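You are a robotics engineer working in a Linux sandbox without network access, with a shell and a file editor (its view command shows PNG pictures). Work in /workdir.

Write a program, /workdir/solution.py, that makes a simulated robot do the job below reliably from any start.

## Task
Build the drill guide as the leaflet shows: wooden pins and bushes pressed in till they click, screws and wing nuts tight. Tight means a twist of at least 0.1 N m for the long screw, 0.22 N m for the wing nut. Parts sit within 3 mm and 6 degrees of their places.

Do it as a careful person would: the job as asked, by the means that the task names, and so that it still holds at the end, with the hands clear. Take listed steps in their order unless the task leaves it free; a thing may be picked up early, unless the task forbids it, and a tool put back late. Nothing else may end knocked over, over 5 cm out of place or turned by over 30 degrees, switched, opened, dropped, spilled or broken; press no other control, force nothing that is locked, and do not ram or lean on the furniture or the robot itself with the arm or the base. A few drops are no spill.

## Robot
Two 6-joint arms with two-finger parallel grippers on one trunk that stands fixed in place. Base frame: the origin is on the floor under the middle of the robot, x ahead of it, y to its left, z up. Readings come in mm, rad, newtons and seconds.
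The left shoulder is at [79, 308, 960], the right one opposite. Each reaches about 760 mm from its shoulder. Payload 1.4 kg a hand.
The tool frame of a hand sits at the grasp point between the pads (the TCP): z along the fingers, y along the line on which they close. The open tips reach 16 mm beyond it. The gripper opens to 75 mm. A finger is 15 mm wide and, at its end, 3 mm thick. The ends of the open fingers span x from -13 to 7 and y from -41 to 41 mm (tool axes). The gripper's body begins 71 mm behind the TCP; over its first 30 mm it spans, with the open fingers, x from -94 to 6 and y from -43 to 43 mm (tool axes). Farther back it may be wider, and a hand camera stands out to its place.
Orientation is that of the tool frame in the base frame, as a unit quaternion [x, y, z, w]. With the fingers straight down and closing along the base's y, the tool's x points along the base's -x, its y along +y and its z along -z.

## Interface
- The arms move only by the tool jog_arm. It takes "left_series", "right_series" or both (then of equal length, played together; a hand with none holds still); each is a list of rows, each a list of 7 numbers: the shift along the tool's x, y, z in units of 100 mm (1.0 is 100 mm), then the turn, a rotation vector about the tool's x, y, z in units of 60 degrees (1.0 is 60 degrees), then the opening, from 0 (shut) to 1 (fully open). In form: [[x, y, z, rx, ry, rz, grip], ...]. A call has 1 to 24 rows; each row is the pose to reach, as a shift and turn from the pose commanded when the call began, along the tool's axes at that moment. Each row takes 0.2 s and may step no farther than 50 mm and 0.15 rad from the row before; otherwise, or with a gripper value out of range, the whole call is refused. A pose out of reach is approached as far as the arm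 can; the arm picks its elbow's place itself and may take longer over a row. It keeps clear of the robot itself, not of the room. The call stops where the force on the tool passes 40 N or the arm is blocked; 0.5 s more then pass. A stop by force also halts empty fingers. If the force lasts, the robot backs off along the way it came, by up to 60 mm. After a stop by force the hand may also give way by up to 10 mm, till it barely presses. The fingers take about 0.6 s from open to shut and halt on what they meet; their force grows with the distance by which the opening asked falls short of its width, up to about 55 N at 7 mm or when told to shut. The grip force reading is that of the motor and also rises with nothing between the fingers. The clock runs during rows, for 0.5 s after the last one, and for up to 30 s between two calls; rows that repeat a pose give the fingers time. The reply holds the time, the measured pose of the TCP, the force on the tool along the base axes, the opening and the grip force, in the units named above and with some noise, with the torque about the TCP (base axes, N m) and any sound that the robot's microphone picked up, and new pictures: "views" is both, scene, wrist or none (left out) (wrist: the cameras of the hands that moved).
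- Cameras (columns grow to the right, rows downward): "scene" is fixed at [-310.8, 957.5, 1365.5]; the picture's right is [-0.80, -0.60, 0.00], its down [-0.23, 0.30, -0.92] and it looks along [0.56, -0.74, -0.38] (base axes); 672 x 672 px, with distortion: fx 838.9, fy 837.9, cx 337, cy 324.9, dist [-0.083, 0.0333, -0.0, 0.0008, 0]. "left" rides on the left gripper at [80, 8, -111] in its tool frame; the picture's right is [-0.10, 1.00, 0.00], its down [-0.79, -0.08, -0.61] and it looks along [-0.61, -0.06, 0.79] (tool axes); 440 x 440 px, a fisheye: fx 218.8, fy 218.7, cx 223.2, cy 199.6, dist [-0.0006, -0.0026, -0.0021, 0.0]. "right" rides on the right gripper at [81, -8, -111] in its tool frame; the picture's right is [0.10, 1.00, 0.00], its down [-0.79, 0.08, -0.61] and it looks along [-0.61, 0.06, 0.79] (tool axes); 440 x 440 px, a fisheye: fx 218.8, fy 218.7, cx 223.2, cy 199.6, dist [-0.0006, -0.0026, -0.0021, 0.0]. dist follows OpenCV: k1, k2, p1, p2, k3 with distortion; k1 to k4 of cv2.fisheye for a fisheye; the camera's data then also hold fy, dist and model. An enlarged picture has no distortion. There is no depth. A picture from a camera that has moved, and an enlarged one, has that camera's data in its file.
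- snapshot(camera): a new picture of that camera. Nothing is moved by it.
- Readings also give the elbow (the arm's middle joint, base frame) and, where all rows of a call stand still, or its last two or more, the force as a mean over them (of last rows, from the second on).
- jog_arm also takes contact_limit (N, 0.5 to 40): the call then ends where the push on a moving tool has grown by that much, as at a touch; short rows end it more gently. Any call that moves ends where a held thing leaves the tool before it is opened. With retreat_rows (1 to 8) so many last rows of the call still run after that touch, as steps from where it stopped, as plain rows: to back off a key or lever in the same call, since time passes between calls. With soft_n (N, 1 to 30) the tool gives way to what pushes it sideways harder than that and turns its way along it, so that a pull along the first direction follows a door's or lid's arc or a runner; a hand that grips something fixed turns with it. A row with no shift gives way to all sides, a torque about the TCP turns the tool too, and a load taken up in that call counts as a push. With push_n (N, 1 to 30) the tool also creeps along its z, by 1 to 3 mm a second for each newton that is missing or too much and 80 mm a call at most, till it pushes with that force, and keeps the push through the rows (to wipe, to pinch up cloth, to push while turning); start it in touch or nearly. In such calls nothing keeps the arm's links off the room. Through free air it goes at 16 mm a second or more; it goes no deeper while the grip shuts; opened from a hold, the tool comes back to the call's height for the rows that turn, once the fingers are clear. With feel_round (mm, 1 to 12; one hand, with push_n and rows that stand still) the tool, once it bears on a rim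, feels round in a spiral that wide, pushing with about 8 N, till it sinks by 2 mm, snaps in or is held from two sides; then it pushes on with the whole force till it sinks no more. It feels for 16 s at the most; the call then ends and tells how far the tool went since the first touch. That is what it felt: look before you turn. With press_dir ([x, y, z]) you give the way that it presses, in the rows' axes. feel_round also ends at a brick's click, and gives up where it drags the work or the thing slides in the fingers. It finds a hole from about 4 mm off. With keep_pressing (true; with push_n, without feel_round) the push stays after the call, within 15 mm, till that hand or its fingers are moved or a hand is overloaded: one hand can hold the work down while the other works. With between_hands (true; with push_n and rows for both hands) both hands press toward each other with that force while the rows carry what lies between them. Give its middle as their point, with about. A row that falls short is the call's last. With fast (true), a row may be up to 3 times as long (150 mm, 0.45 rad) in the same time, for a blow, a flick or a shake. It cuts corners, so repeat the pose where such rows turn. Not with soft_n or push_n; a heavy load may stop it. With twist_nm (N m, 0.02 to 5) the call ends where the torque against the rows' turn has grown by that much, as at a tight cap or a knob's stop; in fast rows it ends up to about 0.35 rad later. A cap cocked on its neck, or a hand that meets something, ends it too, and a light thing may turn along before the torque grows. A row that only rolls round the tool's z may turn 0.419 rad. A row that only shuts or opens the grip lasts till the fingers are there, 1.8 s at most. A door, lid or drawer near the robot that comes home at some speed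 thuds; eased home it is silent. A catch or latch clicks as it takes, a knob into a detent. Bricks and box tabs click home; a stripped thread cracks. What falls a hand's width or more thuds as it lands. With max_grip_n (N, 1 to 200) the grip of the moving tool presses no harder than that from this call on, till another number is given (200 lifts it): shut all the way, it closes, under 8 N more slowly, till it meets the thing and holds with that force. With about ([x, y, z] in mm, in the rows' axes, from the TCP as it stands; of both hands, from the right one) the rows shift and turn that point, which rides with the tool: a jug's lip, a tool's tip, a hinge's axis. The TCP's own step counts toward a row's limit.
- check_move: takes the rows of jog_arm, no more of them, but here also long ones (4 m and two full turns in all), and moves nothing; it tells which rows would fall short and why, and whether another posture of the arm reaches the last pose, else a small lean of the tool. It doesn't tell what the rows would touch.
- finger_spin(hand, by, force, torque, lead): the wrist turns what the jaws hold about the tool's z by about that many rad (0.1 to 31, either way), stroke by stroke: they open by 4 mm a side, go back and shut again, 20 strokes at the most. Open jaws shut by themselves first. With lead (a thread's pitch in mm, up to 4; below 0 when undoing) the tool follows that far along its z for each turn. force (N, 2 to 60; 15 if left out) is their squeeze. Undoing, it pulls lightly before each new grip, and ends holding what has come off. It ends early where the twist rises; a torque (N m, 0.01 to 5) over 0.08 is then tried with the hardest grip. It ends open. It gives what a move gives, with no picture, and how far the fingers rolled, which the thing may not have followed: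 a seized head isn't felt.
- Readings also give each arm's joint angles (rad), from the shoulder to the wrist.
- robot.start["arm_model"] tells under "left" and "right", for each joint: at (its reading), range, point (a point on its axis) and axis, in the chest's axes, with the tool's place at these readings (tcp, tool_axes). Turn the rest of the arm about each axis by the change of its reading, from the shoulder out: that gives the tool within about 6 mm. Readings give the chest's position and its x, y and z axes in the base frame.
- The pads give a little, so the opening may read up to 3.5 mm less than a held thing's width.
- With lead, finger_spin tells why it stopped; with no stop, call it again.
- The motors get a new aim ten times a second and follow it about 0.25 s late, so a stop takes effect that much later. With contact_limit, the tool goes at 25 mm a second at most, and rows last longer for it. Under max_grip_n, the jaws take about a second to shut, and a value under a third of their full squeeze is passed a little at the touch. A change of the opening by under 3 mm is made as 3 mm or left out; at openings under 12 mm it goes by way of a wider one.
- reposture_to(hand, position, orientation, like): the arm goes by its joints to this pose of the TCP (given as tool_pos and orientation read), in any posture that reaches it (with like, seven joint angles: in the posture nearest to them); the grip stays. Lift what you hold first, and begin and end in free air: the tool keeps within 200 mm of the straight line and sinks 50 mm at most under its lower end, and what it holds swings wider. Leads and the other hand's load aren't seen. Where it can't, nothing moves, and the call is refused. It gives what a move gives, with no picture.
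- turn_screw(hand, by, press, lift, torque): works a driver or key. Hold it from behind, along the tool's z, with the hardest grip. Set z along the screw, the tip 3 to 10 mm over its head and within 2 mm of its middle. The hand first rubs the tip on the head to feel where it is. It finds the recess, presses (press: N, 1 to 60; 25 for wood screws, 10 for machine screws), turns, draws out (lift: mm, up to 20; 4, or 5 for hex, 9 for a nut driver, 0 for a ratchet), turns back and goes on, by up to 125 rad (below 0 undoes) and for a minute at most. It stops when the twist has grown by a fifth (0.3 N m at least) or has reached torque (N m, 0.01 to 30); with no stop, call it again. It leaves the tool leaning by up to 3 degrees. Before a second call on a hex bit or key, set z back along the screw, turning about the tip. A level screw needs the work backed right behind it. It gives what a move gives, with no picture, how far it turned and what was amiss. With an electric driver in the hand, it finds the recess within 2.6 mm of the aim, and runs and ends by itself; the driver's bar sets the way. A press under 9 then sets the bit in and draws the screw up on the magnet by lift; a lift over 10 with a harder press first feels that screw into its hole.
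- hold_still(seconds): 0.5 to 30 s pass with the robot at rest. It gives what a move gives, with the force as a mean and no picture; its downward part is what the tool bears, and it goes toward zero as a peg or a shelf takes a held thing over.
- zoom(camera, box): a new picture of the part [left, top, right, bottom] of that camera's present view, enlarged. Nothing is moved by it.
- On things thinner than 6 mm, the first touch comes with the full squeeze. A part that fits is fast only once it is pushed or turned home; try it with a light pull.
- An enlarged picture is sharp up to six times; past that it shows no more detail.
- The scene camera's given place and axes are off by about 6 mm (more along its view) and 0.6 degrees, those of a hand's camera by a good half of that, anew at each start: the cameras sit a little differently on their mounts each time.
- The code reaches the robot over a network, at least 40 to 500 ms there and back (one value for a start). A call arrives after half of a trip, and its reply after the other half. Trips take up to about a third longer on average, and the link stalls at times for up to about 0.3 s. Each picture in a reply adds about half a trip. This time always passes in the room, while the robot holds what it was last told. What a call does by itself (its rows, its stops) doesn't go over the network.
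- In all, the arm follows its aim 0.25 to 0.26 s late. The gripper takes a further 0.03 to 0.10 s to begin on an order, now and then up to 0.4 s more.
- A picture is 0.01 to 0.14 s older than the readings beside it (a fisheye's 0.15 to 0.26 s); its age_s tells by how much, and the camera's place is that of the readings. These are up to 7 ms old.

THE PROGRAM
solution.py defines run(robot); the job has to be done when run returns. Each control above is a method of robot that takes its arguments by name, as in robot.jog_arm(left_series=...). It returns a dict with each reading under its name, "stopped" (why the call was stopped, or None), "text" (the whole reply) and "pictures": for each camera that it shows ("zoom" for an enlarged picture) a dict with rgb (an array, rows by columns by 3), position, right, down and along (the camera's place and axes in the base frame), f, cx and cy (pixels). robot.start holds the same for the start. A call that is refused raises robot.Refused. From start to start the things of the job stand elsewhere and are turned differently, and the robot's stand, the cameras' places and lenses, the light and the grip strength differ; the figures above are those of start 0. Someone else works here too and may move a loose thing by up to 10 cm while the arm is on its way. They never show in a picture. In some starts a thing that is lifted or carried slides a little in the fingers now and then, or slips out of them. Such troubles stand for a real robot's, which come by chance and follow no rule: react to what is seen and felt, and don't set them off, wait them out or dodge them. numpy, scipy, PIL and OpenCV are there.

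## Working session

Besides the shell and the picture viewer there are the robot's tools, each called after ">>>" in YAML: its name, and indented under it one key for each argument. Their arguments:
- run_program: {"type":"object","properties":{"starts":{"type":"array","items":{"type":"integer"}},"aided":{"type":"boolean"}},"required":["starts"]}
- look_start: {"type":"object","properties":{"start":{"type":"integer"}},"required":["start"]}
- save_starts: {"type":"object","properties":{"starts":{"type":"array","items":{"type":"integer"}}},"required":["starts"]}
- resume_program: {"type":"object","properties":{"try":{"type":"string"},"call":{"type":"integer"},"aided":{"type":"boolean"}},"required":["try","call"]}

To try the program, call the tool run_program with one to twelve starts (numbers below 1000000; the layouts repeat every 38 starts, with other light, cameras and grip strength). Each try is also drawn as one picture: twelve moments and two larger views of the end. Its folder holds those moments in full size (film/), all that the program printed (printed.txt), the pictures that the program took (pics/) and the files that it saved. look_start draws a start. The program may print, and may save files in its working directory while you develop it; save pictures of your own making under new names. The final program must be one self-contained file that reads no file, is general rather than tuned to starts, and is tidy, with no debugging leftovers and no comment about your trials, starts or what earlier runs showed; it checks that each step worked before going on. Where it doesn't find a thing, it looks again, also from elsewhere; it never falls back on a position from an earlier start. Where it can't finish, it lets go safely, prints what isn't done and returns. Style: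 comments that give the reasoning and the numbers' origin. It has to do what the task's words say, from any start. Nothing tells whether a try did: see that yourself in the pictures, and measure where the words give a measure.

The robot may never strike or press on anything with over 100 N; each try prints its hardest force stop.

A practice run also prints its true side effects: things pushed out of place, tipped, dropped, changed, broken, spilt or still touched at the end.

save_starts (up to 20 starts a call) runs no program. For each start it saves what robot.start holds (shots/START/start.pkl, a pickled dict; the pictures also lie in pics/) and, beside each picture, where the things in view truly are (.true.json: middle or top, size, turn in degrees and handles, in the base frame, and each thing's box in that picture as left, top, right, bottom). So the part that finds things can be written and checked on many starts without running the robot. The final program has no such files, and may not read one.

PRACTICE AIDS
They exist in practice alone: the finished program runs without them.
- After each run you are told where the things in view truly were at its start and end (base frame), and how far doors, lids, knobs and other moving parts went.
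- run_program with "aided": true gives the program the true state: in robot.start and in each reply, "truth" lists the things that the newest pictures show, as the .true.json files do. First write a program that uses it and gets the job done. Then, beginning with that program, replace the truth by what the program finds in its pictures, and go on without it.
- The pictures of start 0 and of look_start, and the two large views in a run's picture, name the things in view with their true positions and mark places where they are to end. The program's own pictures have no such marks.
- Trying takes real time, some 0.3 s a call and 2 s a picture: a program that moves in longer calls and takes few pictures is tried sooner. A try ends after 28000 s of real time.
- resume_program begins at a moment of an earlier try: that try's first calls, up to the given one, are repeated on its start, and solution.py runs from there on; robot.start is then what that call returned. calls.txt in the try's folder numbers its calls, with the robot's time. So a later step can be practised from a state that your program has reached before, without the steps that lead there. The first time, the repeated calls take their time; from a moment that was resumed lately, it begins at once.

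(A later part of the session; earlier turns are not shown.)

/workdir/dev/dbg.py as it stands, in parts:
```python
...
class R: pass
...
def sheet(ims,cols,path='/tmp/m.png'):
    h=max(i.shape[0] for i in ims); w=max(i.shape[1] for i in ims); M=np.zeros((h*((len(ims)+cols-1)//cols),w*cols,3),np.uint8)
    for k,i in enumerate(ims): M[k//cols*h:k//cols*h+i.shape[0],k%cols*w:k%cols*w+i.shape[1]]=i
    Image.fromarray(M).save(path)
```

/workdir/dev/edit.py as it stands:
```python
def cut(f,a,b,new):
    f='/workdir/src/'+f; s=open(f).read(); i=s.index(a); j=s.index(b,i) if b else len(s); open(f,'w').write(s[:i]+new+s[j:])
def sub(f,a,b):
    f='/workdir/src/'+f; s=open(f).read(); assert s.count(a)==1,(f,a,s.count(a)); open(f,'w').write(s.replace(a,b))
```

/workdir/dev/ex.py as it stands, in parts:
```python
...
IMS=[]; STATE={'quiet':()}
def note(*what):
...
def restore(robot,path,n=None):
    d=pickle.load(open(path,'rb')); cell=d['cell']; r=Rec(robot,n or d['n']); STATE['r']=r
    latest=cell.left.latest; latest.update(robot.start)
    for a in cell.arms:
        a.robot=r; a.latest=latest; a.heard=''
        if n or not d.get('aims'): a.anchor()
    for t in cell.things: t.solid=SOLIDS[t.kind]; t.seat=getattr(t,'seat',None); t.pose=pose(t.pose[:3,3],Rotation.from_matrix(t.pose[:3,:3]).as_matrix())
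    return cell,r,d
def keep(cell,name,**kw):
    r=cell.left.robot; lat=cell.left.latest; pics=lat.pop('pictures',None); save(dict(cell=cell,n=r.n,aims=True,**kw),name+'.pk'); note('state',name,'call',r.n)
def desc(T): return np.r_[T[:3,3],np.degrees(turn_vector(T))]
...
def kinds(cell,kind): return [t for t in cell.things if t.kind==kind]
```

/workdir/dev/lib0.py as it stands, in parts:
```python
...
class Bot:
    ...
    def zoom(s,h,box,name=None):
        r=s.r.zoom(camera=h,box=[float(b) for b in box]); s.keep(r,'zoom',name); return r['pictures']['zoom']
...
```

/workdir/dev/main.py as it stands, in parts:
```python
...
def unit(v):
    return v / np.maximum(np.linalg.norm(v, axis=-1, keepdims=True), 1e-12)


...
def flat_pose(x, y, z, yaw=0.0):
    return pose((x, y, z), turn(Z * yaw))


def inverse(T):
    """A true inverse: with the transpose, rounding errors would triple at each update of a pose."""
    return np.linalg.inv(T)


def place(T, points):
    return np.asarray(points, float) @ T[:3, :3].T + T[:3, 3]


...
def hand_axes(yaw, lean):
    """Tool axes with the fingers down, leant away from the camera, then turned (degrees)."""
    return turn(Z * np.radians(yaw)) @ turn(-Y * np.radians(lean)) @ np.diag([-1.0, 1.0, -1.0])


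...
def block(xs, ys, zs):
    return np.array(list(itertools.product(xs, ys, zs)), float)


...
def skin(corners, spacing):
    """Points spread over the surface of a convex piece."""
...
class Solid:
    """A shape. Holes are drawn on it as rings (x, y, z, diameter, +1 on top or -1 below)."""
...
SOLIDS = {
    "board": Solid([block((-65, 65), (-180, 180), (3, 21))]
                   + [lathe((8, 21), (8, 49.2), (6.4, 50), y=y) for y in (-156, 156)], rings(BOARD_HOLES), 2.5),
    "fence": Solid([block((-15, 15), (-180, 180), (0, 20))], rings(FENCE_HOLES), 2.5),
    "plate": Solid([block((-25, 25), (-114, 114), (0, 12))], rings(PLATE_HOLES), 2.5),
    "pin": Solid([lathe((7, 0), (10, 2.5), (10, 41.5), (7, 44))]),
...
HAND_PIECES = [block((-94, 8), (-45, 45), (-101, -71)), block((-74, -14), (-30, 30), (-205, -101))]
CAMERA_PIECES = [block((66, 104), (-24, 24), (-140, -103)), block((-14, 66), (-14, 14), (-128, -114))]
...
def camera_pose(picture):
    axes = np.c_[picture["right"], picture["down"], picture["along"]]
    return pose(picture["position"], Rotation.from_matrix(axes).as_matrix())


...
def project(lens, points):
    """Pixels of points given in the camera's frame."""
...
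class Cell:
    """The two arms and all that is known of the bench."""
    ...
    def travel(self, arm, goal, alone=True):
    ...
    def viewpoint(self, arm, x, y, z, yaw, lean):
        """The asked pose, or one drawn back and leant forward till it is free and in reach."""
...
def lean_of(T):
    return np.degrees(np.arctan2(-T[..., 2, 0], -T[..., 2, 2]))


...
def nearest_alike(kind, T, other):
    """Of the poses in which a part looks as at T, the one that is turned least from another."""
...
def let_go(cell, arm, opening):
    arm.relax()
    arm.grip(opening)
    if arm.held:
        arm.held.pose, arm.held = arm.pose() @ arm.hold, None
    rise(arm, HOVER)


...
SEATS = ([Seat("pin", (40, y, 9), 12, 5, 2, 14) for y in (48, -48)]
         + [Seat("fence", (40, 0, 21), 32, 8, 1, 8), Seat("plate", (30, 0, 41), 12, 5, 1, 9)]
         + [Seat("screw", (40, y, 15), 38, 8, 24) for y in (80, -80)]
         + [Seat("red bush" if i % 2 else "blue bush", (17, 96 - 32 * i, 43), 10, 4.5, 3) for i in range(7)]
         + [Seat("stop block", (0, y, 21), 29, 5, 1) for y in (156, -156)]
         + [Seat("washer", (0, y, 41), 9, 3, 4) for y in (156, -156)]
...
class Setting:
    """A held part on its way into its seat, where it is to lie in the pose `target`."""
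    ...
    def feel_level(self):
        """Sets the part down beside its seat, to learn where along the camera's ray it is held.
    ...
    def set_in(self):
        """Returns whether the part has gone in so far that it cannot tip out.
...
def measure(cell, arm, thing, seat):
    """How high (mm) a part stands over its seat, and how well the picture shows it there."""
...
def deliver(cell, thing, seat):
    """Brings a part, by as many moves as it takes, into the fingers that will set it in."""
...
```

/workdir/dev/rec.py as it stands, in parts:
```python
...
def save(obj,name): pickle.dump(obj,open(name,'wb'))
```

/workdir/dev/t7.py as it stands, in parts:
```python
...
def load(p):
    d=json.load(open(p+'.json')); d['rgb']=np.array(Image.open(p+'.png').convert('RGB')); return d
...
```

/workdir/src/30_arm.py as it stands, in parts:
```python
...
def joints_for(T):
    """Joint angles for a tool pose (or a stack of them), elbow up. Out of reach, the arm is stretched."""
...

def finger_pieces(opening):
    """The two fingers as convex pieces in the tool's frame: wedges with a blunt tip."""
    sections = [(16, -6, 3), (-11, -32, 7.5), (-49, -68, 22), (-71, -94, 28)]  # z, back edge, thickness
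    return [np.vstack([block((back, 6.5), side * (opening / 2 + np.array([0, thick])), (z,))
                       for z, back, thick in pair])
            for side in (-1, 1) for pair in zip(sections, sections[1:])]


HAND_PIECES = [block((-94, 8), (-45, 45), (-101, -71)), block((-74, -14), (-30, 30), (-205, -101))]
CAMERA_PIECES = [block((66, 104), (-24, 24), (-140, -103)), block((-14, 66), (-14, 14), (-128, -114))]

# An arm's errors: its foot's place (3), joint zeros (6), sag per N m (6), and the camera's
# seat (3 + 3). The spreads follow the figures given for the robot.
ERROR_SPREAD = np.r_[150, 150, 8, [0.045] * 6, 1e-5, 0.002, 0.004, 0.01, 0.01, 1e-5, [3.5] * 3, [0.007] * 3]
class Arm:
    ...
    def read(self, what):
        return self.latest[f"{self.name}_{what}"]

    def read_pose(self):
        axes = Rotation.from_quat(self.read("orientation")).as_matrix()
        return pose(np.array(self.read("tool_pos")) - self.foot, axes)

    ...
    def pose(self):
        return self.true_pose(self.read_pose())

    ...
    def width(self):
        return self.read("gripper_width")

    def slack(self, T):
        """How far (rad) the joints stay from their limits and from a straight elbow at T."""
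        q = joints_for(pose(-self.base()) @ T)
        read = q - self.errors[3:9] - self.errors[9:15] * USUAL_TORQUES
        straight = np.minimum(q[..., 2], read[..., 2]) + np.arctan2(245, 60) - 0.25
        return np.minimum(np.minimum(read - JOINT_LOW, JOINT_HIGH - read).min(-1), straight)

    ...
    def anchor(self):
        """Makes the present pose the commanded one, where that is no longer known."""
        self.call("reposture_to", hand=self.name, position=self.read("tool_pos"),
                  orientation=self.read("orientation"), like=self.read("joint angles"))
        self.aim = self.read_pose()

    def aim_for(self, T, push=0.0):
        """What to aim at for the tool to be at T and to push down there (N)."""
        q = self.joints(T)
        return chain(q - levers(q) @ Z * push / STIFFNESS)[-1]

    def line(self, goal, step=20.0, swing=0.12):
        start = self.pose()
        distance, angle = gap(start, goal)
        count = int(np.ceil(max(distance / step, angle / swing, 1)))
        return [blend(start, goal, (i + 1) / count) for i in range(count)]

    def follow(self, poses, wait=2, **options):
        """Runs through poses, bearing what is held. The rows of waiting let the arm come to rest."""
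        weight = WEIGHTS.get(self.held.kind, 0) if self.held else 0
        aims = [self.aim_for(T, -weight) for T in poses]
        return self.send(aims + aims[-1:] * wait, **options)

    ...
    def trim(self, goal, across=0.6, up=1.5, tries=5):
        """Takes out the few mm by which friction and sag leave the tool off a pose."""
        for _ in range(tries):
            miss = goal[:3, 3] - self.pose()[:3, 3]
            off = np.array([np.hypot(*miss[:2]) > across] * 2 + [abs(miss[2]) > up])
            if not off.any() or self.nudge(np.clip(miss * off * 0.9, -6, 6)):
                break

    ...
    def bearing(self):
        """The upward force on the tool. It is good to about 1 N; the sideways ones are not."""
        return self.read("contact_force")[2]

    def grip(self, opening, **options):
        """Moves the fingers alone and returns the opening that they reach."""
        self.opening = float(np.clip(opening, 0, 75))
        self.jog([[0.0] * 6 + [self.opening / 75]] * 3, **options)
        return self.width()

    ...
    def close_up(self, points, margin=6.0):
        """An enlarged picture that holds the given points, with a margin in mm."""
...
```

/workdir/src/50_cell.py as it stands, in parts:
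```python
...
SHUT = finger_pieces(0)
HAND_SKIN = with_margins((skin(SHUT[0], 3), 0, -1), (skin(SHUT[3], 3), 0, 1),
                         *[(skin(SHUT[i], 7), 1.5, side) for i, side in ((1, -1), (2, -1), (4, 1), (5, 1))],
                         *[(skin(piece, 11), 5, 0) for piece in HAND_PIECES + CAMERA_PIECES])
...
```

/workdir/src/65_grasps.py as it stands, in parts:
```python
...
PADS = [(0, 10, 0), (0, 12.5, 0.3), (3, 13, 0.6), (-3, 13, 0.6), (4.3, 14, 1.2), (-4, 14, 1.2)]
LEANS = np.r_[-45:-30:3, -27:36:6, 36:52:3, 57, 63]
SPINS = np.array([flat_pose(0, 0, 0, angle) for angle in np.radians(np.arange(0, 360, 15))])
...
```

View /workdir/start0/pics/000_scene.png

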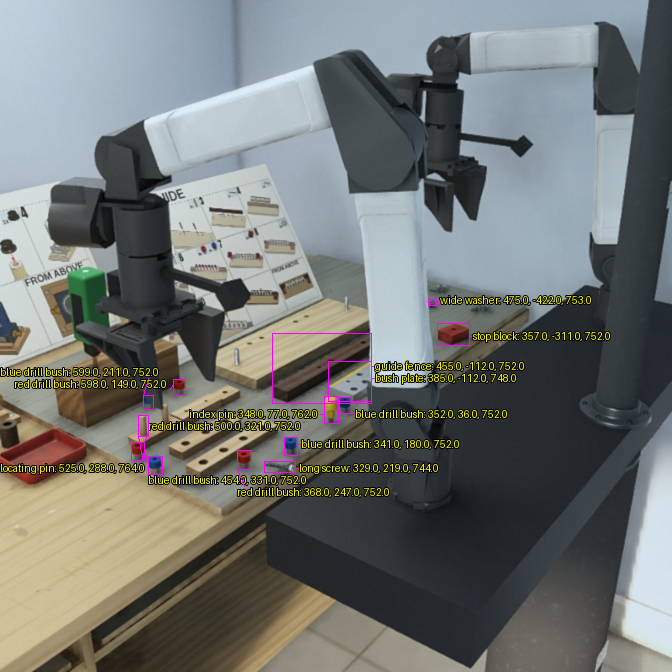

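```bash
cd /workdir && cat solution.py dev/ex.py build.py dev/edit.py dev/show.py; ls dev; ls runs | tail -20
```

```text
import sys; sys.path.insert(0,'/workdir/dev')
from ex import *
STATE['quiet']=('lower','slide','push','in hand','work'); STATE['views']=True
def run(robot):
  try:
    cell,r,d=restore(robot,'/workdir/runs/041_start1/a5.pk'); board=kinds(cell,'board')[0]
    board.pose=flat_pose(572,-112,742,0)
    for t in cell.things:
        if t.seat: t.pose=board.pose@t.seat.local
    seat=SEATS[5]; g=d['g']; arm=g.arm; t=arm.held; target=nearest_alike('screw',board.pose@seat.local,d['target'])
    S=Setting(cell,arm,seat,target); S.feel_level()
    def st(): return np.r_[(arm.pose()-S.mouth())[:3,3],arm.bearing()-S.free]
    for off in ((4,0),(2,0),(0,2),(-2,0),(0,-2),(1,0),(0,1),(-1,0),(0,-1),(0,0),(0,0)):
        arm.follow([shifted(S.mouth(),z*Z) for z in (0,4,7,4)])
        view=S.picture(); look_in_hand(arm,view,False); sight_work(cell,'screw',[view],S.entry()[:3,3],.1,3)
        goal=shifted(S.mouth(),(*off,0)); arm.trim(shifted(goal,4*Z),.5,5,4)
        lower(arm,goal,8,2.2,S.free); out=[st()]
        for rad in (3,6):
            if out[-1][2]>-6: arm.wiggle(rad,rad); arm.nudge(push=np.clip(3-arm.bearing()+S.free,-1,2)); out.append(st())
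        note(off,*out)
  finally: sheet(IMS,6,'m.png')
"""dev-only: restore a saved cell in a resumed run; notes go to the printout and to picture sheets"""
import sys,time,pickle; sys.path.insert(0,'/workdir/dev')
import main
from main import *
from rec import *
from dbg import draw,sheet
np.set_printoptions(precision=1,suppress=True,linewidth=170)
IMS=[]; STATE={'quiet':()}
def note(*what):
    out=[]; pics=[]
    for w in what:
        if isinstance(w,tuple) and len(w) and isinstance(w[0],View): pics.append(w)
        elif isinstance(w,(float,np.floating)): out.append('%.2f'%w)
        else: out.append(str(w))
    r=STATE.get('r'); line=f"[{r.n if r else ''}] "+' '.join(out)
    for w in pics:
        items=[(w[i],w[i+1],c) for i,c in zip(range(1,len(w),2),((0,255,0),(255,0,255),(0,255,255)))]
        IMS.append(cv2.resize(draw(w[0],items,text=line[:50]),(440,440))); line+=f' #{len(IMS)-1}'
        cv2.imwrite(f'n{len(IMS)-1:03d}.jpg',IMS[-1][...,::-1]); 
        if STATE.get('views') and len(w)>1:
            v=copy.copy(w[0]); v.field=None; v.arm=None; pickle.dump((what[:2] if isinstance(what[1],str) else what[:1],v,w[2]),open(f'v{len(IMS)-1:03d}.pk','wb'))
        if STATE.get('lean'): IMS[-1]=None
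    if r: r.log.write('  NOTE '+line+'\n'); r.log.flush()
    if what[0] not in STATE['quiet']: print(line)
main.note=note
def restore(robot,path,n=None):
    d=pickle.load(open(path,'rb')); cell=d['cell']; r=Rec(robot,n or d['n']); STATE['r']=r
    latest=cell.left.latest; latest.update(robot.start)
    for a in cell.arms:
        a.robot=r; a.latest=latest; a.heard=''
        if n or not d.get('aims'): a.anchor()
    for t in cell.things: t.solid=SOLIDS[t.kind]; t.seat=getattr(t,'seat',None); t.pose=pose(t.pose[:3,3],Rotation.from_matrix(t.pose[:3,:3]).as_matrix())
    return cell,r,d
def keep(cell,name,**kw):
    r=cell.left.robot; lat=cell.left.latest; pics=lat.pop('pictures',None); save(dict(cell=cell,n=r.n,aims=True,**kw),name+'.pk'); note('state',name,'call',r.n)
def desc(T): return np.r_[T[:3,3],np.degrees(turn_vector(T))]
def extra(arm):
    t=arm.latest['text']; return [l[:110] for l in t.split('\n') if not l.startswith(('left_','right_','chest','time','left joints','right joints','stops so far'))]
def kinds(cell,kind): return [t for t in cell.things if t.kind==kind]
import glob,sys
src=''.join(open(f).read() for f in sorted(glob.glob('/workdir/src/[0-9]*.py')))
open('/workdir/dev/main.py','w').write(src.rstrip()+'\n')
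def cut(f,a,b,new):
    f='/workdir/src/'+f; s=open(f).read(); i=s.index(a); j=s.index(b,i) if b else len(s); open(f,'w').write(s[:i]+new+s[j:])
def sub(f,a,b):
    f='/workdir/src/'+f; s=open(f).read(); assert s.count(a)==1,(f,a,s.count(a)); open(f,'w').write(s.replace(a,b))
import sys,cv2,numpy as np
run=sys.argv[1]; cols=int(sys.argv[2]); ks=[int(a) for a in sys.argv[3:]]
ims=[cv2.imread(f'/workdir/runs/{run}/n{k:03d}.jpg') for k in ks]
M=np.zeros((440*((len(ims)+cols-1)//cols),440*cols,3),np.uint8)
for k,i in enumerate(ims): M[k//cols*440:k//cols*440+440,k%cols*440:k%cols*440+440]=i
cv2.imwrite('/tmp/m.png',M)
__pycache__
cal1.py
cal2.py
dbg.py
edit.py
ex.py
hy1.py
kin.py
kin0.py
kin1.py
lib0.py
main.py
meas1.py
ortho1.py
rec.py
show.py
st1.py
st2.py
t1.py
t2.py
t3.py
t4.py
t5.py
t6.py
t7.py
t8.py
t9.py
t_cal.py
t_nut.py
which
025_start1
026_start1
027_start1
028_start1
029_start1
030_start1
031_start1
032_start1
033_start0
034_start0
035_start1
036_start1
037_start1
038_start1
039_start1
040_start1
041_start1
042_start1
043_start1
044_start1
```

```bash
cd /workdir && cat dev/rec.py dev/dbg.py; ls runs/044_start1 runs/044_start1/pics | head -60; tail -40 runs/044_start1/printed.txt | cut -c1-220
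```

```text
"""dev-only proxy: counts calls, keeps truth, saves state"""
import pickle,os,sys,time
import numpy as np
class Rec:
    def __init__(s,robot,n0=0):
        s.r=robot; s.start=robot.start; s.Refused=robot.Refused; s.n=n0; s.truth=list(robot.start.get('truth') or []); s.log=open('log.txt','a')
    def __getattr__(s,name):
        if name.startswith('__'): raise AttributeError(name)
        f=getattr(s.r,name)
        def call(**kw):
            r=f(**kw); s.n+=1
            if r.get('truth'): s.truth+=r['truth']; s.last_truth=r['truth']
            h='left' if 'left_series' in kw or kw.get('hand')=='left' or kw.get('camera')=='left' else 'right'
            if name not in('snapshot','zoom'):
                opt={k:v for k,v in kw.items() if 'series' not in k}; rows=kw.get(h+'_series',[])
                extra={k:v for k,v in r.items() if not k.startswith(('left_','right_','chest')) and k not in('text','pictures','time','truth') and v is not None}
                s.log.write(f"{s.n} {name} {h[0]} n={len(rows)} {np.round(np.array(rows[-1])*[100,100,100,60,60,60,75],1).tolist() if rows else ''} {opt} -> t={r.get('time')} p={r.get(h+'_tool_pos')} F={r.get(h+'_contact_force')} T={r.get(h+'_ft_torque')} w={r.get(h+'_gripper_width')}/{r.get(h+'_grasp_force')} {extra}\n")
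            else: s.log.write(f"{s.n} {name} {h[0]}\n")
            s.log.flush(); return r
        return call
    def __getstate__(s): return {'n':s.n}
    def __setstate__(s,d): s.__dict__.update(d)
def save(obj,name): pickle.dump(obj,open(name,'wb'))
import pickle,glob,sys,time,os
import main
from main import *
from PIL import Image
np.set_printoptions(precision=2,suppress=True,linewidth=170)
class R: pass
def fake(s):
    r=R(); r.start=pickle.load(open(f'/workdir/shots/{s}/start.pkl','rb')); latest=dict(r.start)
    return [Arm(r,h,latest) for h in('left','right')]
def draw(view,items=(),up=1,text=None,gain=None):
    im=view.rgb.copy()
    if gain: im=np.clip(255*(im/255.)**gain,0,255).astype(np.uint8)
    if up!=1: im=cv2.resize(im,None,fx=up,fy=up,interpolation=cv2.INTER_CUBIC)
    for it in items:
        solid,T=it[:2]; col=it[2] if len(it)>2 else (0,255,0)
        p,_=visible_edges(solid,T,view,it[3] if len(it)>3 else (),600)
        for u in (view.pixels(place(T,p))+.5)*up-.5: cv2.circle(im,tuple(np.rint(u).astype(int).tolist()),0 if up==1 else 1,col,-1)
    if text: cv2.putText(im,text,(3,14),0,.45,(255,255,0))
    return im
def sheet(ims,cols,path='/tmp/m.png'):
    h=max(i.shape[0] for i in ims); w=max(i.shape[1] for i in ims); M=np.zeros((h*((len(ims)+cols-1)//cols),w*cols,3),np.uint8)
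    for k,i in enumerate(ims): M[k//cols*h:k//cols*h+i.shape[0],k%cols*w:k%cols*w+i.shape[1]]=i
    Image.fromarray(M).save(path)
runs/044_start1:
calls.txt
film
film.png
log.txt
m.png
n000.jpg
n001.jpg
n002.jpg
n003.jpg
n004.jpg
n005.jpg
n006.jpg
n007.jpg
n008.jpg
n009.jpg
n010.jpg
n011.jpg
n012.jpg
n013.jpg
n014.jpg
n015.jpg
n016.jpg
n017.jpg
n018.jpg
n019.jpg
n020.jpg
n021.jpg
n022.jpg
n023.jpg
pics
printed.txt
solution.py
v000.pk
v001.pk
v002.pk
v003.pk
v004.pk
v005.pk
v006.pk
v007.pk
v008.pk
v009.pk
v010.pk
v011.pk
v012.pk
v013.pk
v014.pk
v015.pk
v016.pk
v017.pk
v018.pk
v019.pk
v020.pk
v021.pk
v022.pk
v023.pk

runs/044_start1/pics:
563_right.json
[508] felt 1.42 3.20
[522] (4, 0) [ 4.8  0.9 -0.9  2.5] [ 5.7  0.1 -0.9  4.6] [ 5.4  0.4 -0.9  1.6]
[536] (2, 0) [ 2.8  0.9 -1.3  2.9] [ 3.2  0.7 -1.3  3.1] [ 3.1  0.7 -1.4  3.8]
[549] (0, 2) [-0.3  2.5 -1.5  2.5] [ 0.3  2.4 -0.7  2. ] [ 0.3  2.5 -0.3  0.5]
[563] (-2, 0) [-1.4  0.3 -1.3  3.4] [-1.9  0.7 -1.4  2.1] [-1.1  0.9 -0.2  1.7]
[575] (0, -2) [-0.5 -1.2  0.   2.3] [-1.  -1.3 -1.7  3.7] [-0.7 -1.7 -1.6  3.2]
[587] (1, 0) [-0.1 -1.  -0.1  2.3] [-0.8  0.1 -1.8  4.6] [-0.2 -0.7 -2.1  3.8]
[599] (0, 1) [-1.   0.5  1.4  2.4] [-1.9  0.7 -2.2  3.5] [-1.6  0.9 -2.7  2.6]
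[612] (-1, 0) [-2.   0.2 -1.5  4.1] [-1.9  0.5 -2.1  2.6] [-2.1  0.6 -3.   3.3]
[623] (0, -1) [-1.2  0.2  0.2  4.1] [-1.2  0.1 -0.   3.3] [-1.7 -0.4 -2.1  3. ]
[634] (0, 0) [-1.8 -0.4  0.1  2.9] [-1.3  0.  -0.1  2.9] [-1.7 -0.3 -0.8  2.8]
[647] (0, 0) [-1.3 -0.4 -0.6  3.5] [-1.8 -0.2 -2.2  3.5] [-1.6 -0.3 -3.   3.9]
```

```bash
cd /workdir && cat > solution.py <<'EOF'
import sys; sys.path.insert(0,'/workdir/dev')
from ex import *
STATE['quiet']=('lower','slide','push','in hand','work'); STATE['views']=True
def run(robot):
  try:
    cell,r,d=restore(robot,'/workdir/runs/041_start1/a5.pk'); board=kinds(cell,'board')[0]
    board.pose=flat_pose(572,-112,742,0)
    for t in cell.things:
        if t.seat: t.pose=board.pose@t.seat.local
    seat=SEATS[5]; g=d['g']; arm=g.arm; t=arm.held; target=nearest_alike('screw',board.pose@seat.local,d['target'])
    S=Setting(cell,arm,seat,target); S.feel_level()
    print('hold',desc(arm.hold)); print('tool',arm.pose().round(2))
    L=cell.left
    hand=Solid(finger_pieces(6)+HAND_PIECES+CAMERA_PIECES,spacing=3)
    for p in ((400,-20,850,-35,35),(380,-120,830,-15,45)):
        T=cell.viewpoint(L,*p); print(desc(T)); cell.travel(L,T,alone=False)
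        v=L.close_up(place(arm.pose(),np.vstack(finger_pieces(6))),10)
        note('side',(v,hand,arm.pose(),t.solid,arm.pose()@arm.hold,SOLIDS['plate'],kinds(cell,'plate')[0].pose)); note('raw',(v,))
        v=L.close_up(place(arm.pose()@arm.hold,t.solid.corners),10)
        note('side',(v,hand,arm.pose(),t.solid,arm.pose()@arm.hold,SOLIDS['plate'],kinds(cell,'plate')[0].pose)); note('raw',(v,))
  finally: sheet(IMS[-8:],4,'m.png')
EOF
```

```text
(no output)
```

>>> resume_program:
  try: "041_start1"
  call: 499

```text
start 1: the program crashed; ended at 714 s after 14 calls; force stops 0; side effects: jig screw2 is still touched; jig plate is still touched; picture: runs/045_start1/film.png
truly, at the start (base frame, mm): guide fence middle [355.0, -112.0, 752.0], turned -90.0 degrees; bush plate middle [285.0, -112.0, 748.0], turned -90.0 degrees; stop block middle [263.0, -304.0, 752.0], turned 74.0 degrees; wide washer middle [375.0, -362.0, 753.0], turned -90.0 degrees; stop block middle [256.0, -367.0, 752.0], turned 109.0 degrees; wide washer middle [375.0, -422.0, 753.0], turned -90.0 degrees; index pin middle [286.0, 70.0, 762.0], turned 119.0 degrees; blue drill bush middle [235.0, 220.0, 752.0], turned -147.0 degrees; red drill bush middle [265.0, 158.0, 752.0], turned 107.0 degrees; blue drill bush middle [332.0, 207.0, 753.0], turned -84.0 degrees; red drill bush middle [465.0, 236.0, 752.0], turned 31.0 degrees; blue drill bush middle [237.0, 305.0, 752.0], turned 131.0 degrees; red drill bush middle [379.0, 158.0, 752.0], turned 106.0 degrees; blue drill bush middle [230.0, 162.0, 752.0], turned 78.0 degrees; locating pin middle [425.0, 288.0, 764.0], turned -90.0 degrees; long screw middle [260.0, 34.0, 746.0], turned -19.0 degrees
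truly, at the end (base frame, mm): guide fence middle [510.0, -112.0, 773.0], turned -90.0 degrees; bush plate middle [500.0, -112.0, 789.0], turned -90.0 degrees; stop block middle [263.0, -304.0, 752.0], turned 74.0 degrees; wide washer middle [375.0, -362.0, 753.0], turned -90.0 degrees; stop block middle [256.0, -367.0, 752.0], turned 109.0 degrees; wide washer middle [375.0, -422.0, 753.0], turned -90.0 degrees; index pin middle [293.0, 93.0, 750.0], turned 150.0 degrees; blue drill bush middle [235.0, 220.0, 752.0], turned -147.0 degrees; red drill bush middle [265.0, 158.0, 752.0], turned 107.0 degrees; blue drill bush middle [335.0, 208.0, 751.0], turned -90.0 degrees; red drill bush middle [465.0, 236.0, 752.0], turned 31.0 degrees; blue drill bush middle [237.0, 305.0, 752.0], turned 131.0 degrees; red drill bush middle [379.0, 158.0, 752.0], turned 106.0 degrees; blue drill bush middle [230.0, 162.0, 752.0], turned 78.0 degrees; long screw middle [510.0, -32.0, 783.0], turned -90.0 degrees; wing nut middle [477.0, -490.0, 750.0], turned 9.0 degrees
[509] felt 1.31 3.70
hold [ -9.6  -0.4  31.1  -0.6 137.5   1.2]
tool [[   0.4   -0.9    0.3  605.7]
 [  -0.6   -0.5   -0.6 -187. ]
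 [   0.7    0.    -0.7  822.7]
 [   0.     0.     0.     1. ]]
[400.  -20.  850.   43.9 139.3 -13.8]
[512] side #2
[512] raw #3
[513] side #4
[513] raw #5
Traceback (most recent call last):
  File "solution.py", line 16, in run
    T=cell.viewpoint(L,*p); print(desc(T)); cell.travel(L,T,alone=False)
                                  ~~~~^^^
  File "/workdir/dev/ex.py", line 36, in desc
    def desc(T): return np.r_[T[:3,3],np.degrees(turn_vector(T))]
                              ~^^^^^^
TypeError: 'NoneType' object is not subscriptable
```

View /workdir/runs/045_start1/m.png

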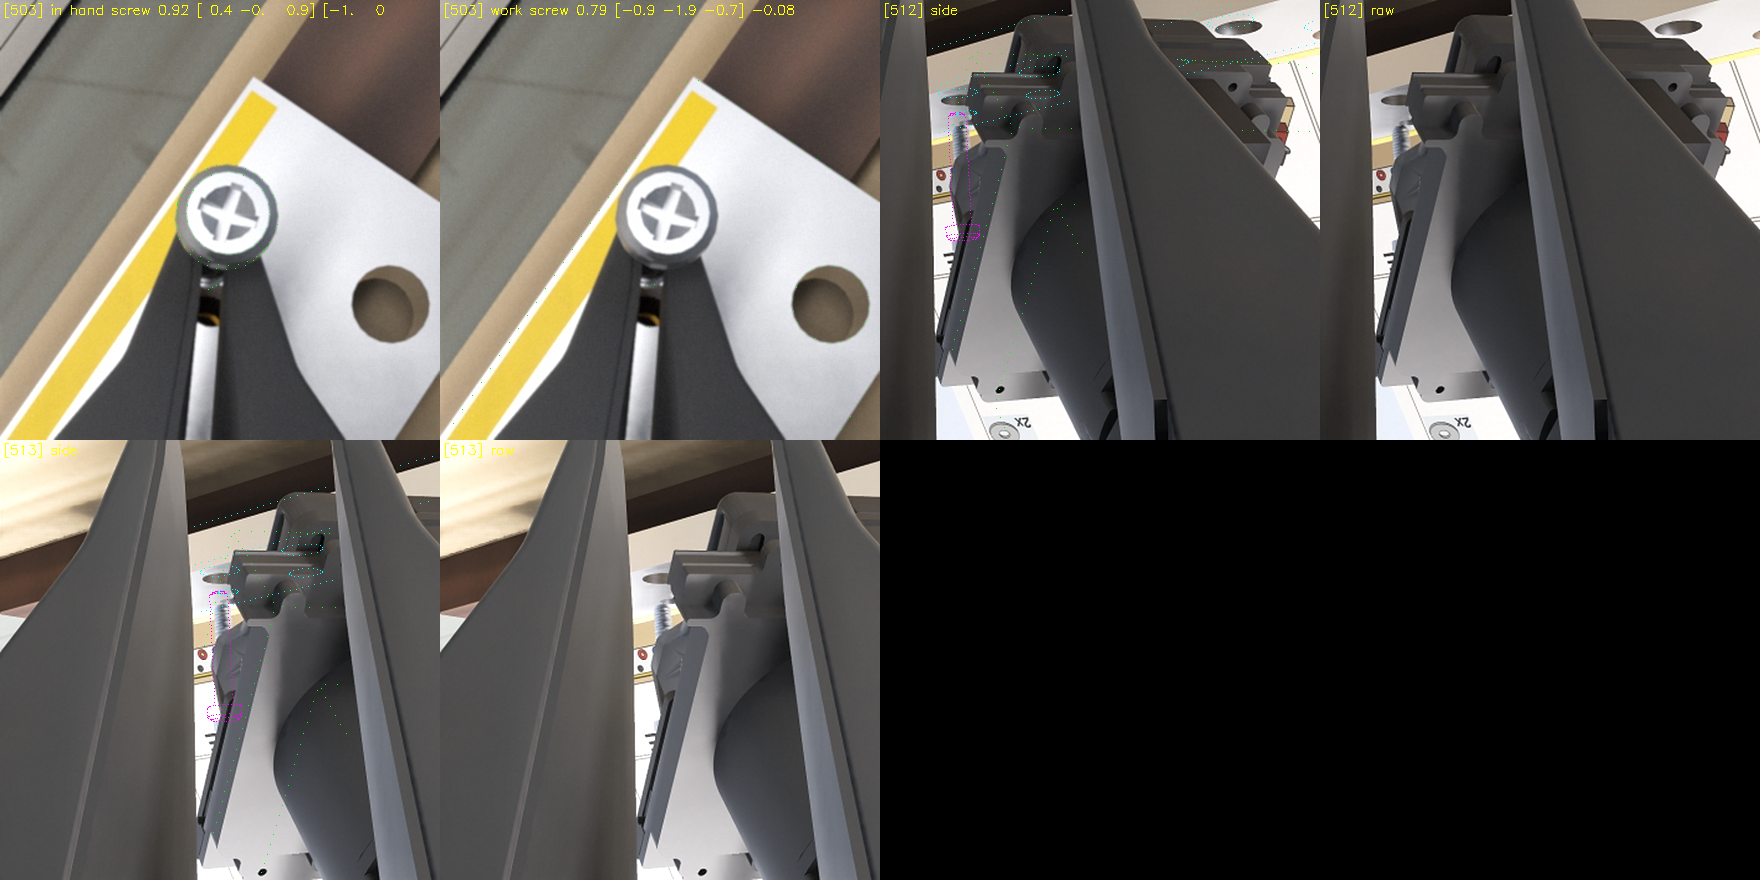

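```bash
cd /workdir && cat > solution.py <<'EOF'
import sys; sys.path.insert(0,'/workdir/dev')
from ex import *
def run(robot):
    cell=Cell(robot); L=cell.left; L.anchor()
    sc=robot.start['pictures']['scene']; C=camera_pose(sc); out=[]
    p=np.array([330,400,960.]); ray=unit(p+(0,0,70)-C[:3,3]); h=unit(np.cross(ray,Z)); dn=np.cross(ray,h)
    dn=dn*np.sign(-dn[2])
    for k,(y,op) in enumerate(((-ray,75),(-ray,0),(h,0),(h,75))):
        x=np.cross(y,dn)
        if k>=2 and x@ray>0: y=-y; x=-x
        T=pose(p,np.c_[x,y,dn]); print(L.slack(T)); L.opening=op
        print(L.follow(L.line(T),wait=6))
        T=L.pose(); pts=place(inverse(C)@T,block((-130,110),(-60,60),(-220,20))); u=project(sc,pts)
        c=(u.min(0)+u.max(0))/2; half=np.ptp(u,axis=0).max()/2
        pic=robot.zoom(camera='scene',box=np.r_[c-half,c+half].tolist())['pictures']['zoom']
        out.append((pic,T,L.width()))
    save(out,'hand.pk')
EOF
```

```text
(no output)
```

>>> run_program:
  starts: [0]

```text
start 0: the program ran to its end; ended at 16 s after 9 calls; force stops 0; side effects: none; picture: runs/046_start0/film.png
truly, at the start (base frame, mm): guide fence middle [455.0, -112.0, 752.0], turned -90.0 degrees; bush plate middle [385.0, -112.0, 748.0], turned -90.0 degrees; stop block middle [357.0, -311.0, 752.0], turned -12.0 degrees; wide washer middle [475.0, -362.0, 753.0], turned -90.0 degrees; stop block middle [573.0, -484.0, 752.0], turned -83.0 degrees; wide washer middle [475.0, -422.0, 753.0], turned -90.0 degrees; index pin middle [348.0, 77.0, 762.0], turned 179.0 degrees; blue drill bush middle [454.0, 331.0, 752.0], turned -91.0 degrees; red drill bush middle [500.0, 321.0, 752.0], turned 64.0 degrees; blue drill bush middle [352.0, 36.0, 752.0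], turned -68.0 degrees; red drill bush middle [598.0, 149.0, 752.0], turned 95.0 degrees; blue drill bush middle [599.0, 211.0, 752.0], turned -165.0 degrees; red drill bush middle [368.0, 247.0, 752.0], turned -107.0 degrees; blue drill bush middle [341.0, 180.0, 752.0], turned -114.0 degrees; locating pin middle [525.0, 288.0, 764.0], turned -90.0 degrees; long screw middle [329.0, 219.0, 744.0], turned 108.0 degrees
truly, at the end (base frame, mm): guide fence middle [455.0, -112.0, 752.0], turned -90.0 degrees; bush plate middle [385.0, -112.0, 748.0], turned -90.0 degrees; stop block middle [357.0, -311.0, 752.0], turned -12.0 degrees; wide washer middle [475.0, -362.0, 753.0], turned -90.0 degrees; stop block middle [573.0, -484.0, 752.0], turned -83.0 degrees; wide washer middle [475.0, -422.0, 753.0], turned -90.0 degrees; index pin middle [348.0, 77.0, 762.0], turned 179.0 degrees; blue drill bush middle [454.0, 331.0, 752.0], turned -91.0 degrees; red drill bush middle [500.0, 321.0, 752.0], turned 64.0 degrees; blue drill bush middle [352.0, 36.0, 752.0], turned -68.0 degrees; red drill bush middle [598.0, 149.0, 752.0], turned 95.0 degrees; blue drill bush middle [599.0, 211.0, 752.0], turned -165.0 degrees; red drill bush middle [368.0, 247.0, 752.0], turned -107.0 degrees; blue drill bush middle [341.0, 180.0, 752.0], turned -114.0 degrees; locating pin middle [525.0, 288.0, 764.0], turned -90.0 degrees; long screw middle [329.0, 219.0, 744.0], turned 108.0 degrees
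0.05512823060587135
None
0.05512823060587135
None
0.0795352146217363
None
0.0795352146217363
None
```

```bash
cd /workdir && cat > dev/t10.py <<'EOF'
from dbg import *
out=pickle.load(open('/workdir/runs/046_start0/hand.pk','rb')); ims=[]
for k,(pic,T,w) in enumerate(out):
    C=camera_pose(pic); s=2
    # resample on the tool's plane through the axis
    a=np.arange(-150,120,1/3.); z=np.arange(-230,40,1/3.)
    A,Zz=np.meshgrid(a,z)
    P=np.c_[A.ravel(),0*A.ravel(),Zz.ravel()] if k<2 else np.c_[0*A.ravel()-40,A.ravel(),Zz.ravel()]
    u=project(pic,place(inverse(C)@T,P)).reshape(*A.shape,2).astype(np.float32)
    im=cv2.remap(pic['rgb'],u,None,cv2.INTER_CUBIC); im=np.clip(255*(im/255.)**.6,0,255).astype(np.uint8)
    for v in range(-140,120,20): cv2.line(im,((v+150)*3,0),((v+150)*3,8),(255,255,0)); cv2.putText(im,str(v),((v+150)*3-12,20),0,.35,(255,255,0))
    for v in range(-220,40,20): cv2.line(im,(0,(v+230)*3),(8,(v+230)*3),(255,255,0)); cv2.putText(im,str(v),(10,(v+230)*3+4),0,.35,(255,255,0))
    for piece in finger_pieces(w)+HAND_PIECES+CAMERA_PIECES:
        q=np.rint((piece[:,[0 if k<2 else 1,2]]+(150,230))*3).astype(np.int32); cv2.polylines(im,[cv2.convexHull(q)],True,(0,255,0))
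    ims.append(im)
sheet(ims,2)
EOF
cd dev && python t10.py
```

```text
(no output)
```

View /tmp/m.png

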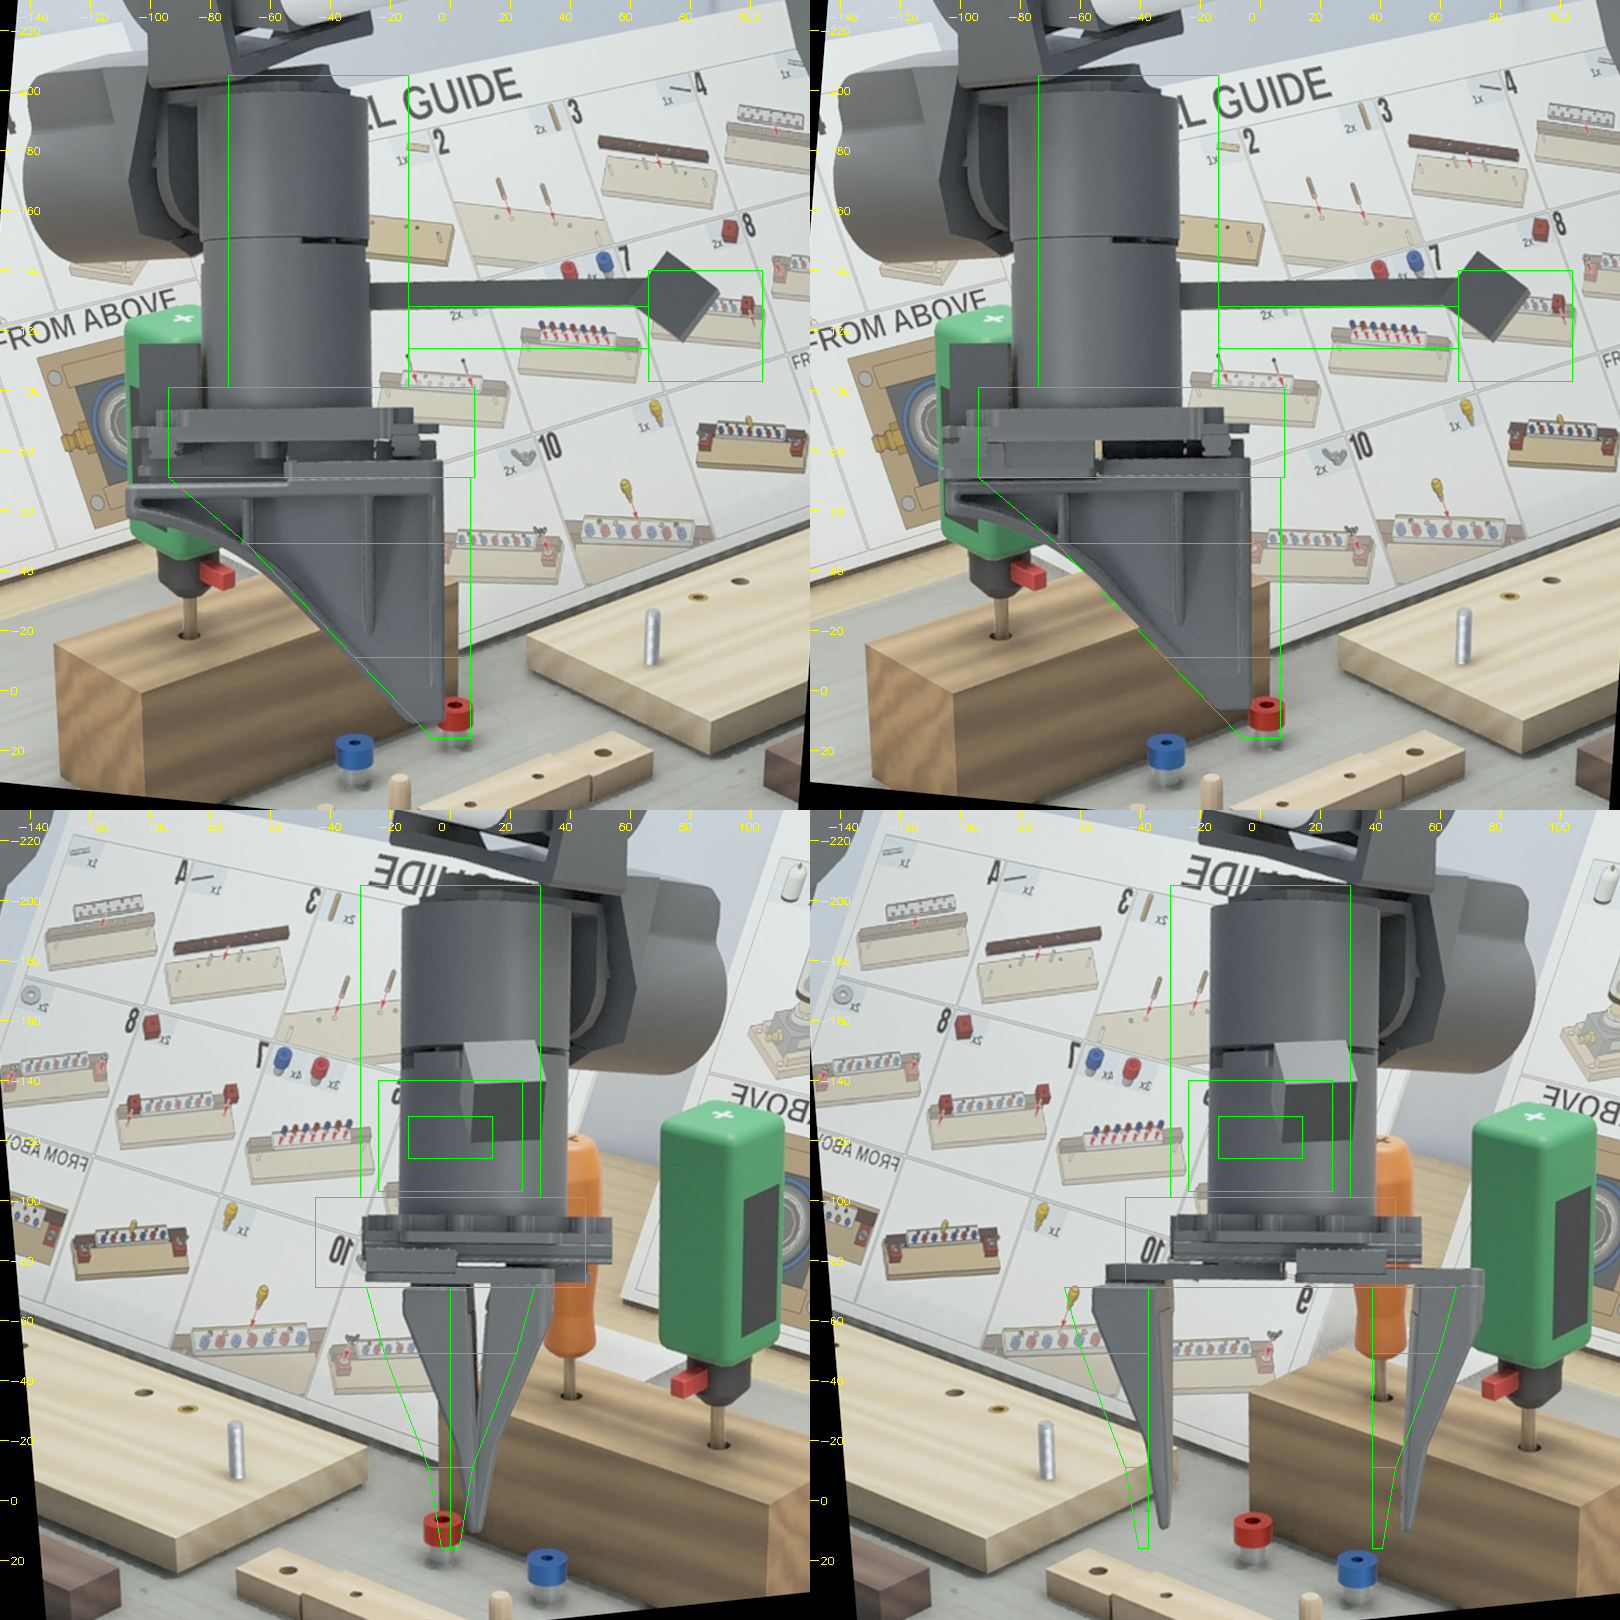

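```bash
cd /workdir && cat > /tmp/e.py <<'EOF'
import sys; sys.path.insert(0,'/workdir/dev')
from edit import *
cut('30_arm.py','def finger_pieces','# An arm\'s errors','''def finger_pieces(opening):
    """The two fingers as convex pieces in the tool's frame: a blunt tip, a wedge and a long heel."""
    sections = [(16, -5, 3), (-11, -30, 7.5), (-35, -54, 17), (-48, -96, 22), (-71, -96, 28)]  # z, back edge, thickness
    return [np.vstack([block((back, 6.5), side * (opening / 2 + np.array([0, thick])), (z,))
                       for z, back, thick in piece])
            for side in (-1, 1) for piece in (sections[:2], sections[1:3], sections[2:])]


HAND_PIECES = [block((-96, 8), (-45, 45), (-88, -66)), block((-74, -14), (-30, 30), (-205, -88))]
CAMERA_PIECES = [np.array([(x, y, z) for x, z in ((82, -137), (99, -124), (87, -106), (70, -119)) for y in (-22, 22)], float),
                 block((-14, 72), (-14, 14), (-128, -116))]

''')
sub('50_cell.py','''*[(skin(SHUT[i], 7), 1.5, side) for i, side in ((1, -1), (2, -1), (4, 1), (5, 1))],''',
 '''*[(skin(SHUT[i], 7), margin, side) for i, margin, side in ((1, 1.5, -1), (2, 4, -1), (4, 1.5, 1), (5, 4, 1))],''')
sub('65_grasps.py','LEANS = np.r_[-45:-30:3, -27:36:6, 36:52:3, 57, 63]','LEANS = np.r_[-39:-27:3, -27:42:6, 42:57:3, 57, 63]')
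EOF
python /tmp/e.py && python build.py && cat dev/t9.py
```

```text
from ex import *
cell=pickle.load(open('/workdir/runs/040_start1/b3.pk','rb'))['cell']
for t in cell.things: t.solid=SOLIDS[t.kind]
for seat in SEATS[4:]:
    t=[t for t in cell.all(seat.kind) if not t.seat][0]
    for m in range(4):
        t0=time.time(); p=plan(cell,t,seat,m)
        if not p: print('NONE'); break
        g,places,direct=p; c,T=places.best(g.arm,g.hold,g.width+6); tool=T@inverse(g.hold)
        print('   ->',g.arm.name,'direct' if direct else 'stage',place(T,t.solid.middle),round(tilt_of(T)),'lean',round(lean_of(tool)),'yaw',round(np.degrees(heading(-tool[:3,0]))),'pad',place(g.hold,np.zeros(3)),'t',round(time.time()-t0,1))
        t.pose=T
        if direct: break
    t.pose=seat.poses(cell)[0]; t.seat=seat
```

```bash
cd /workdir && cat > solution.py <<'EOF'
import sys; sys.path.insert(0,'/workdir/dev')
from ex import *
STATE['quiet']=('lower','slide','push','in hand','work','look'); STATE['views']=True
def run(robot):
  try:
    cell,r,d=restore(robot,'/workdir/runs/041_start1/b4.pk'); board=kinds(cell,'board')[0]
    board.pose=flat_pose(572,-112,742,0)
    for t in cell.things:
        if t.seat: t.pose=board.pose@t.seat.local
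    s1=[t for t in kinds(cell,'screw') if t.seat][0]
    seat=SEATS[5]; t=[t for t in kinds(cell,'screw') if not t.seat][0]
    g,target=deliver(cell,t,seat); arm=g.arm; note('lean',lean_of(target@inverse(arm.hold)),desc(arm.hold)); keep(cell,'a5',g=g,target=target)
    ok=Setting(cell,arm,seat,target).set_in(); note('set',ok)
    if not ok: return
    let_go(cell,arm,g.width+12); t.seat=seat; t.pose=board.pose@seat.local
    keep(cell,'b5')
    # turning screw 2
    pad=np.array([2,0,16.]); lean=10
    def tool(yaw,h): R=hand_axes(yaw,lean); return pose(place(t.pose,(0,0,0))*(1,1,0)+Z*(board.pose[2,3]+53+h)-R@pad,R)
    yaws=[y for y in range(150,-151,-10) if arm.slack(tool(y,1))>0.1]; print(yaws)
    yaws=[y for y in yaws if -50<=y<=80]
    arm.opening=24; cell.travel(arm,tool(yaws[0],16)); h,_=measure(cell,arm,t,seat); arm.grip(20)
    for k in range(20):
        hh=max(h-2.5-k*.33,1.5)
        arm.follow(arm.line(tool(yaws[0],hh),5)); arm.trim(tool(yaws[0],hh),.8,1)
        f0=arm.bearing(); p0=(arm.pose()-tool(yaws[0],0))[:3,3]
        w=arm.grip(0); a0=arm.read('ft_torque')[2]
        off=arm.read_pose()[:3,3]-arm.aim_for(arm.pose())[:3,3]
        st=arm.follow([tool(y,hh-1) for y in yaws[1:]],twist_nm=0.1)
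        dq=joints_for(arm.aim)-joints_for(arm.read_pose())
        note(k,p0,w,'F',arm.bearing()-f0,'Tz',a0,arm.read('ft_torque')[2],'dq',dq*1000,(arm.pose()-tool(yaws[-1],0))[:3,3],st)
        arm.grip(20)
        arm.follow([tool(y,hh+1.5) for y in yaws[::-1]])
        if k%2: note('pic',(arm.close_up(place(t.pose,t.solid.corners[-40:]),8),))
    keep(cell,'c5')
    arm.follow(arm.line(tool(yaws[0],16),5)); measure(cell,arm,t,seat)
  finally: sheet(IMS[-18:],6,'m.png')
EOF
```

```text
(no output)
```

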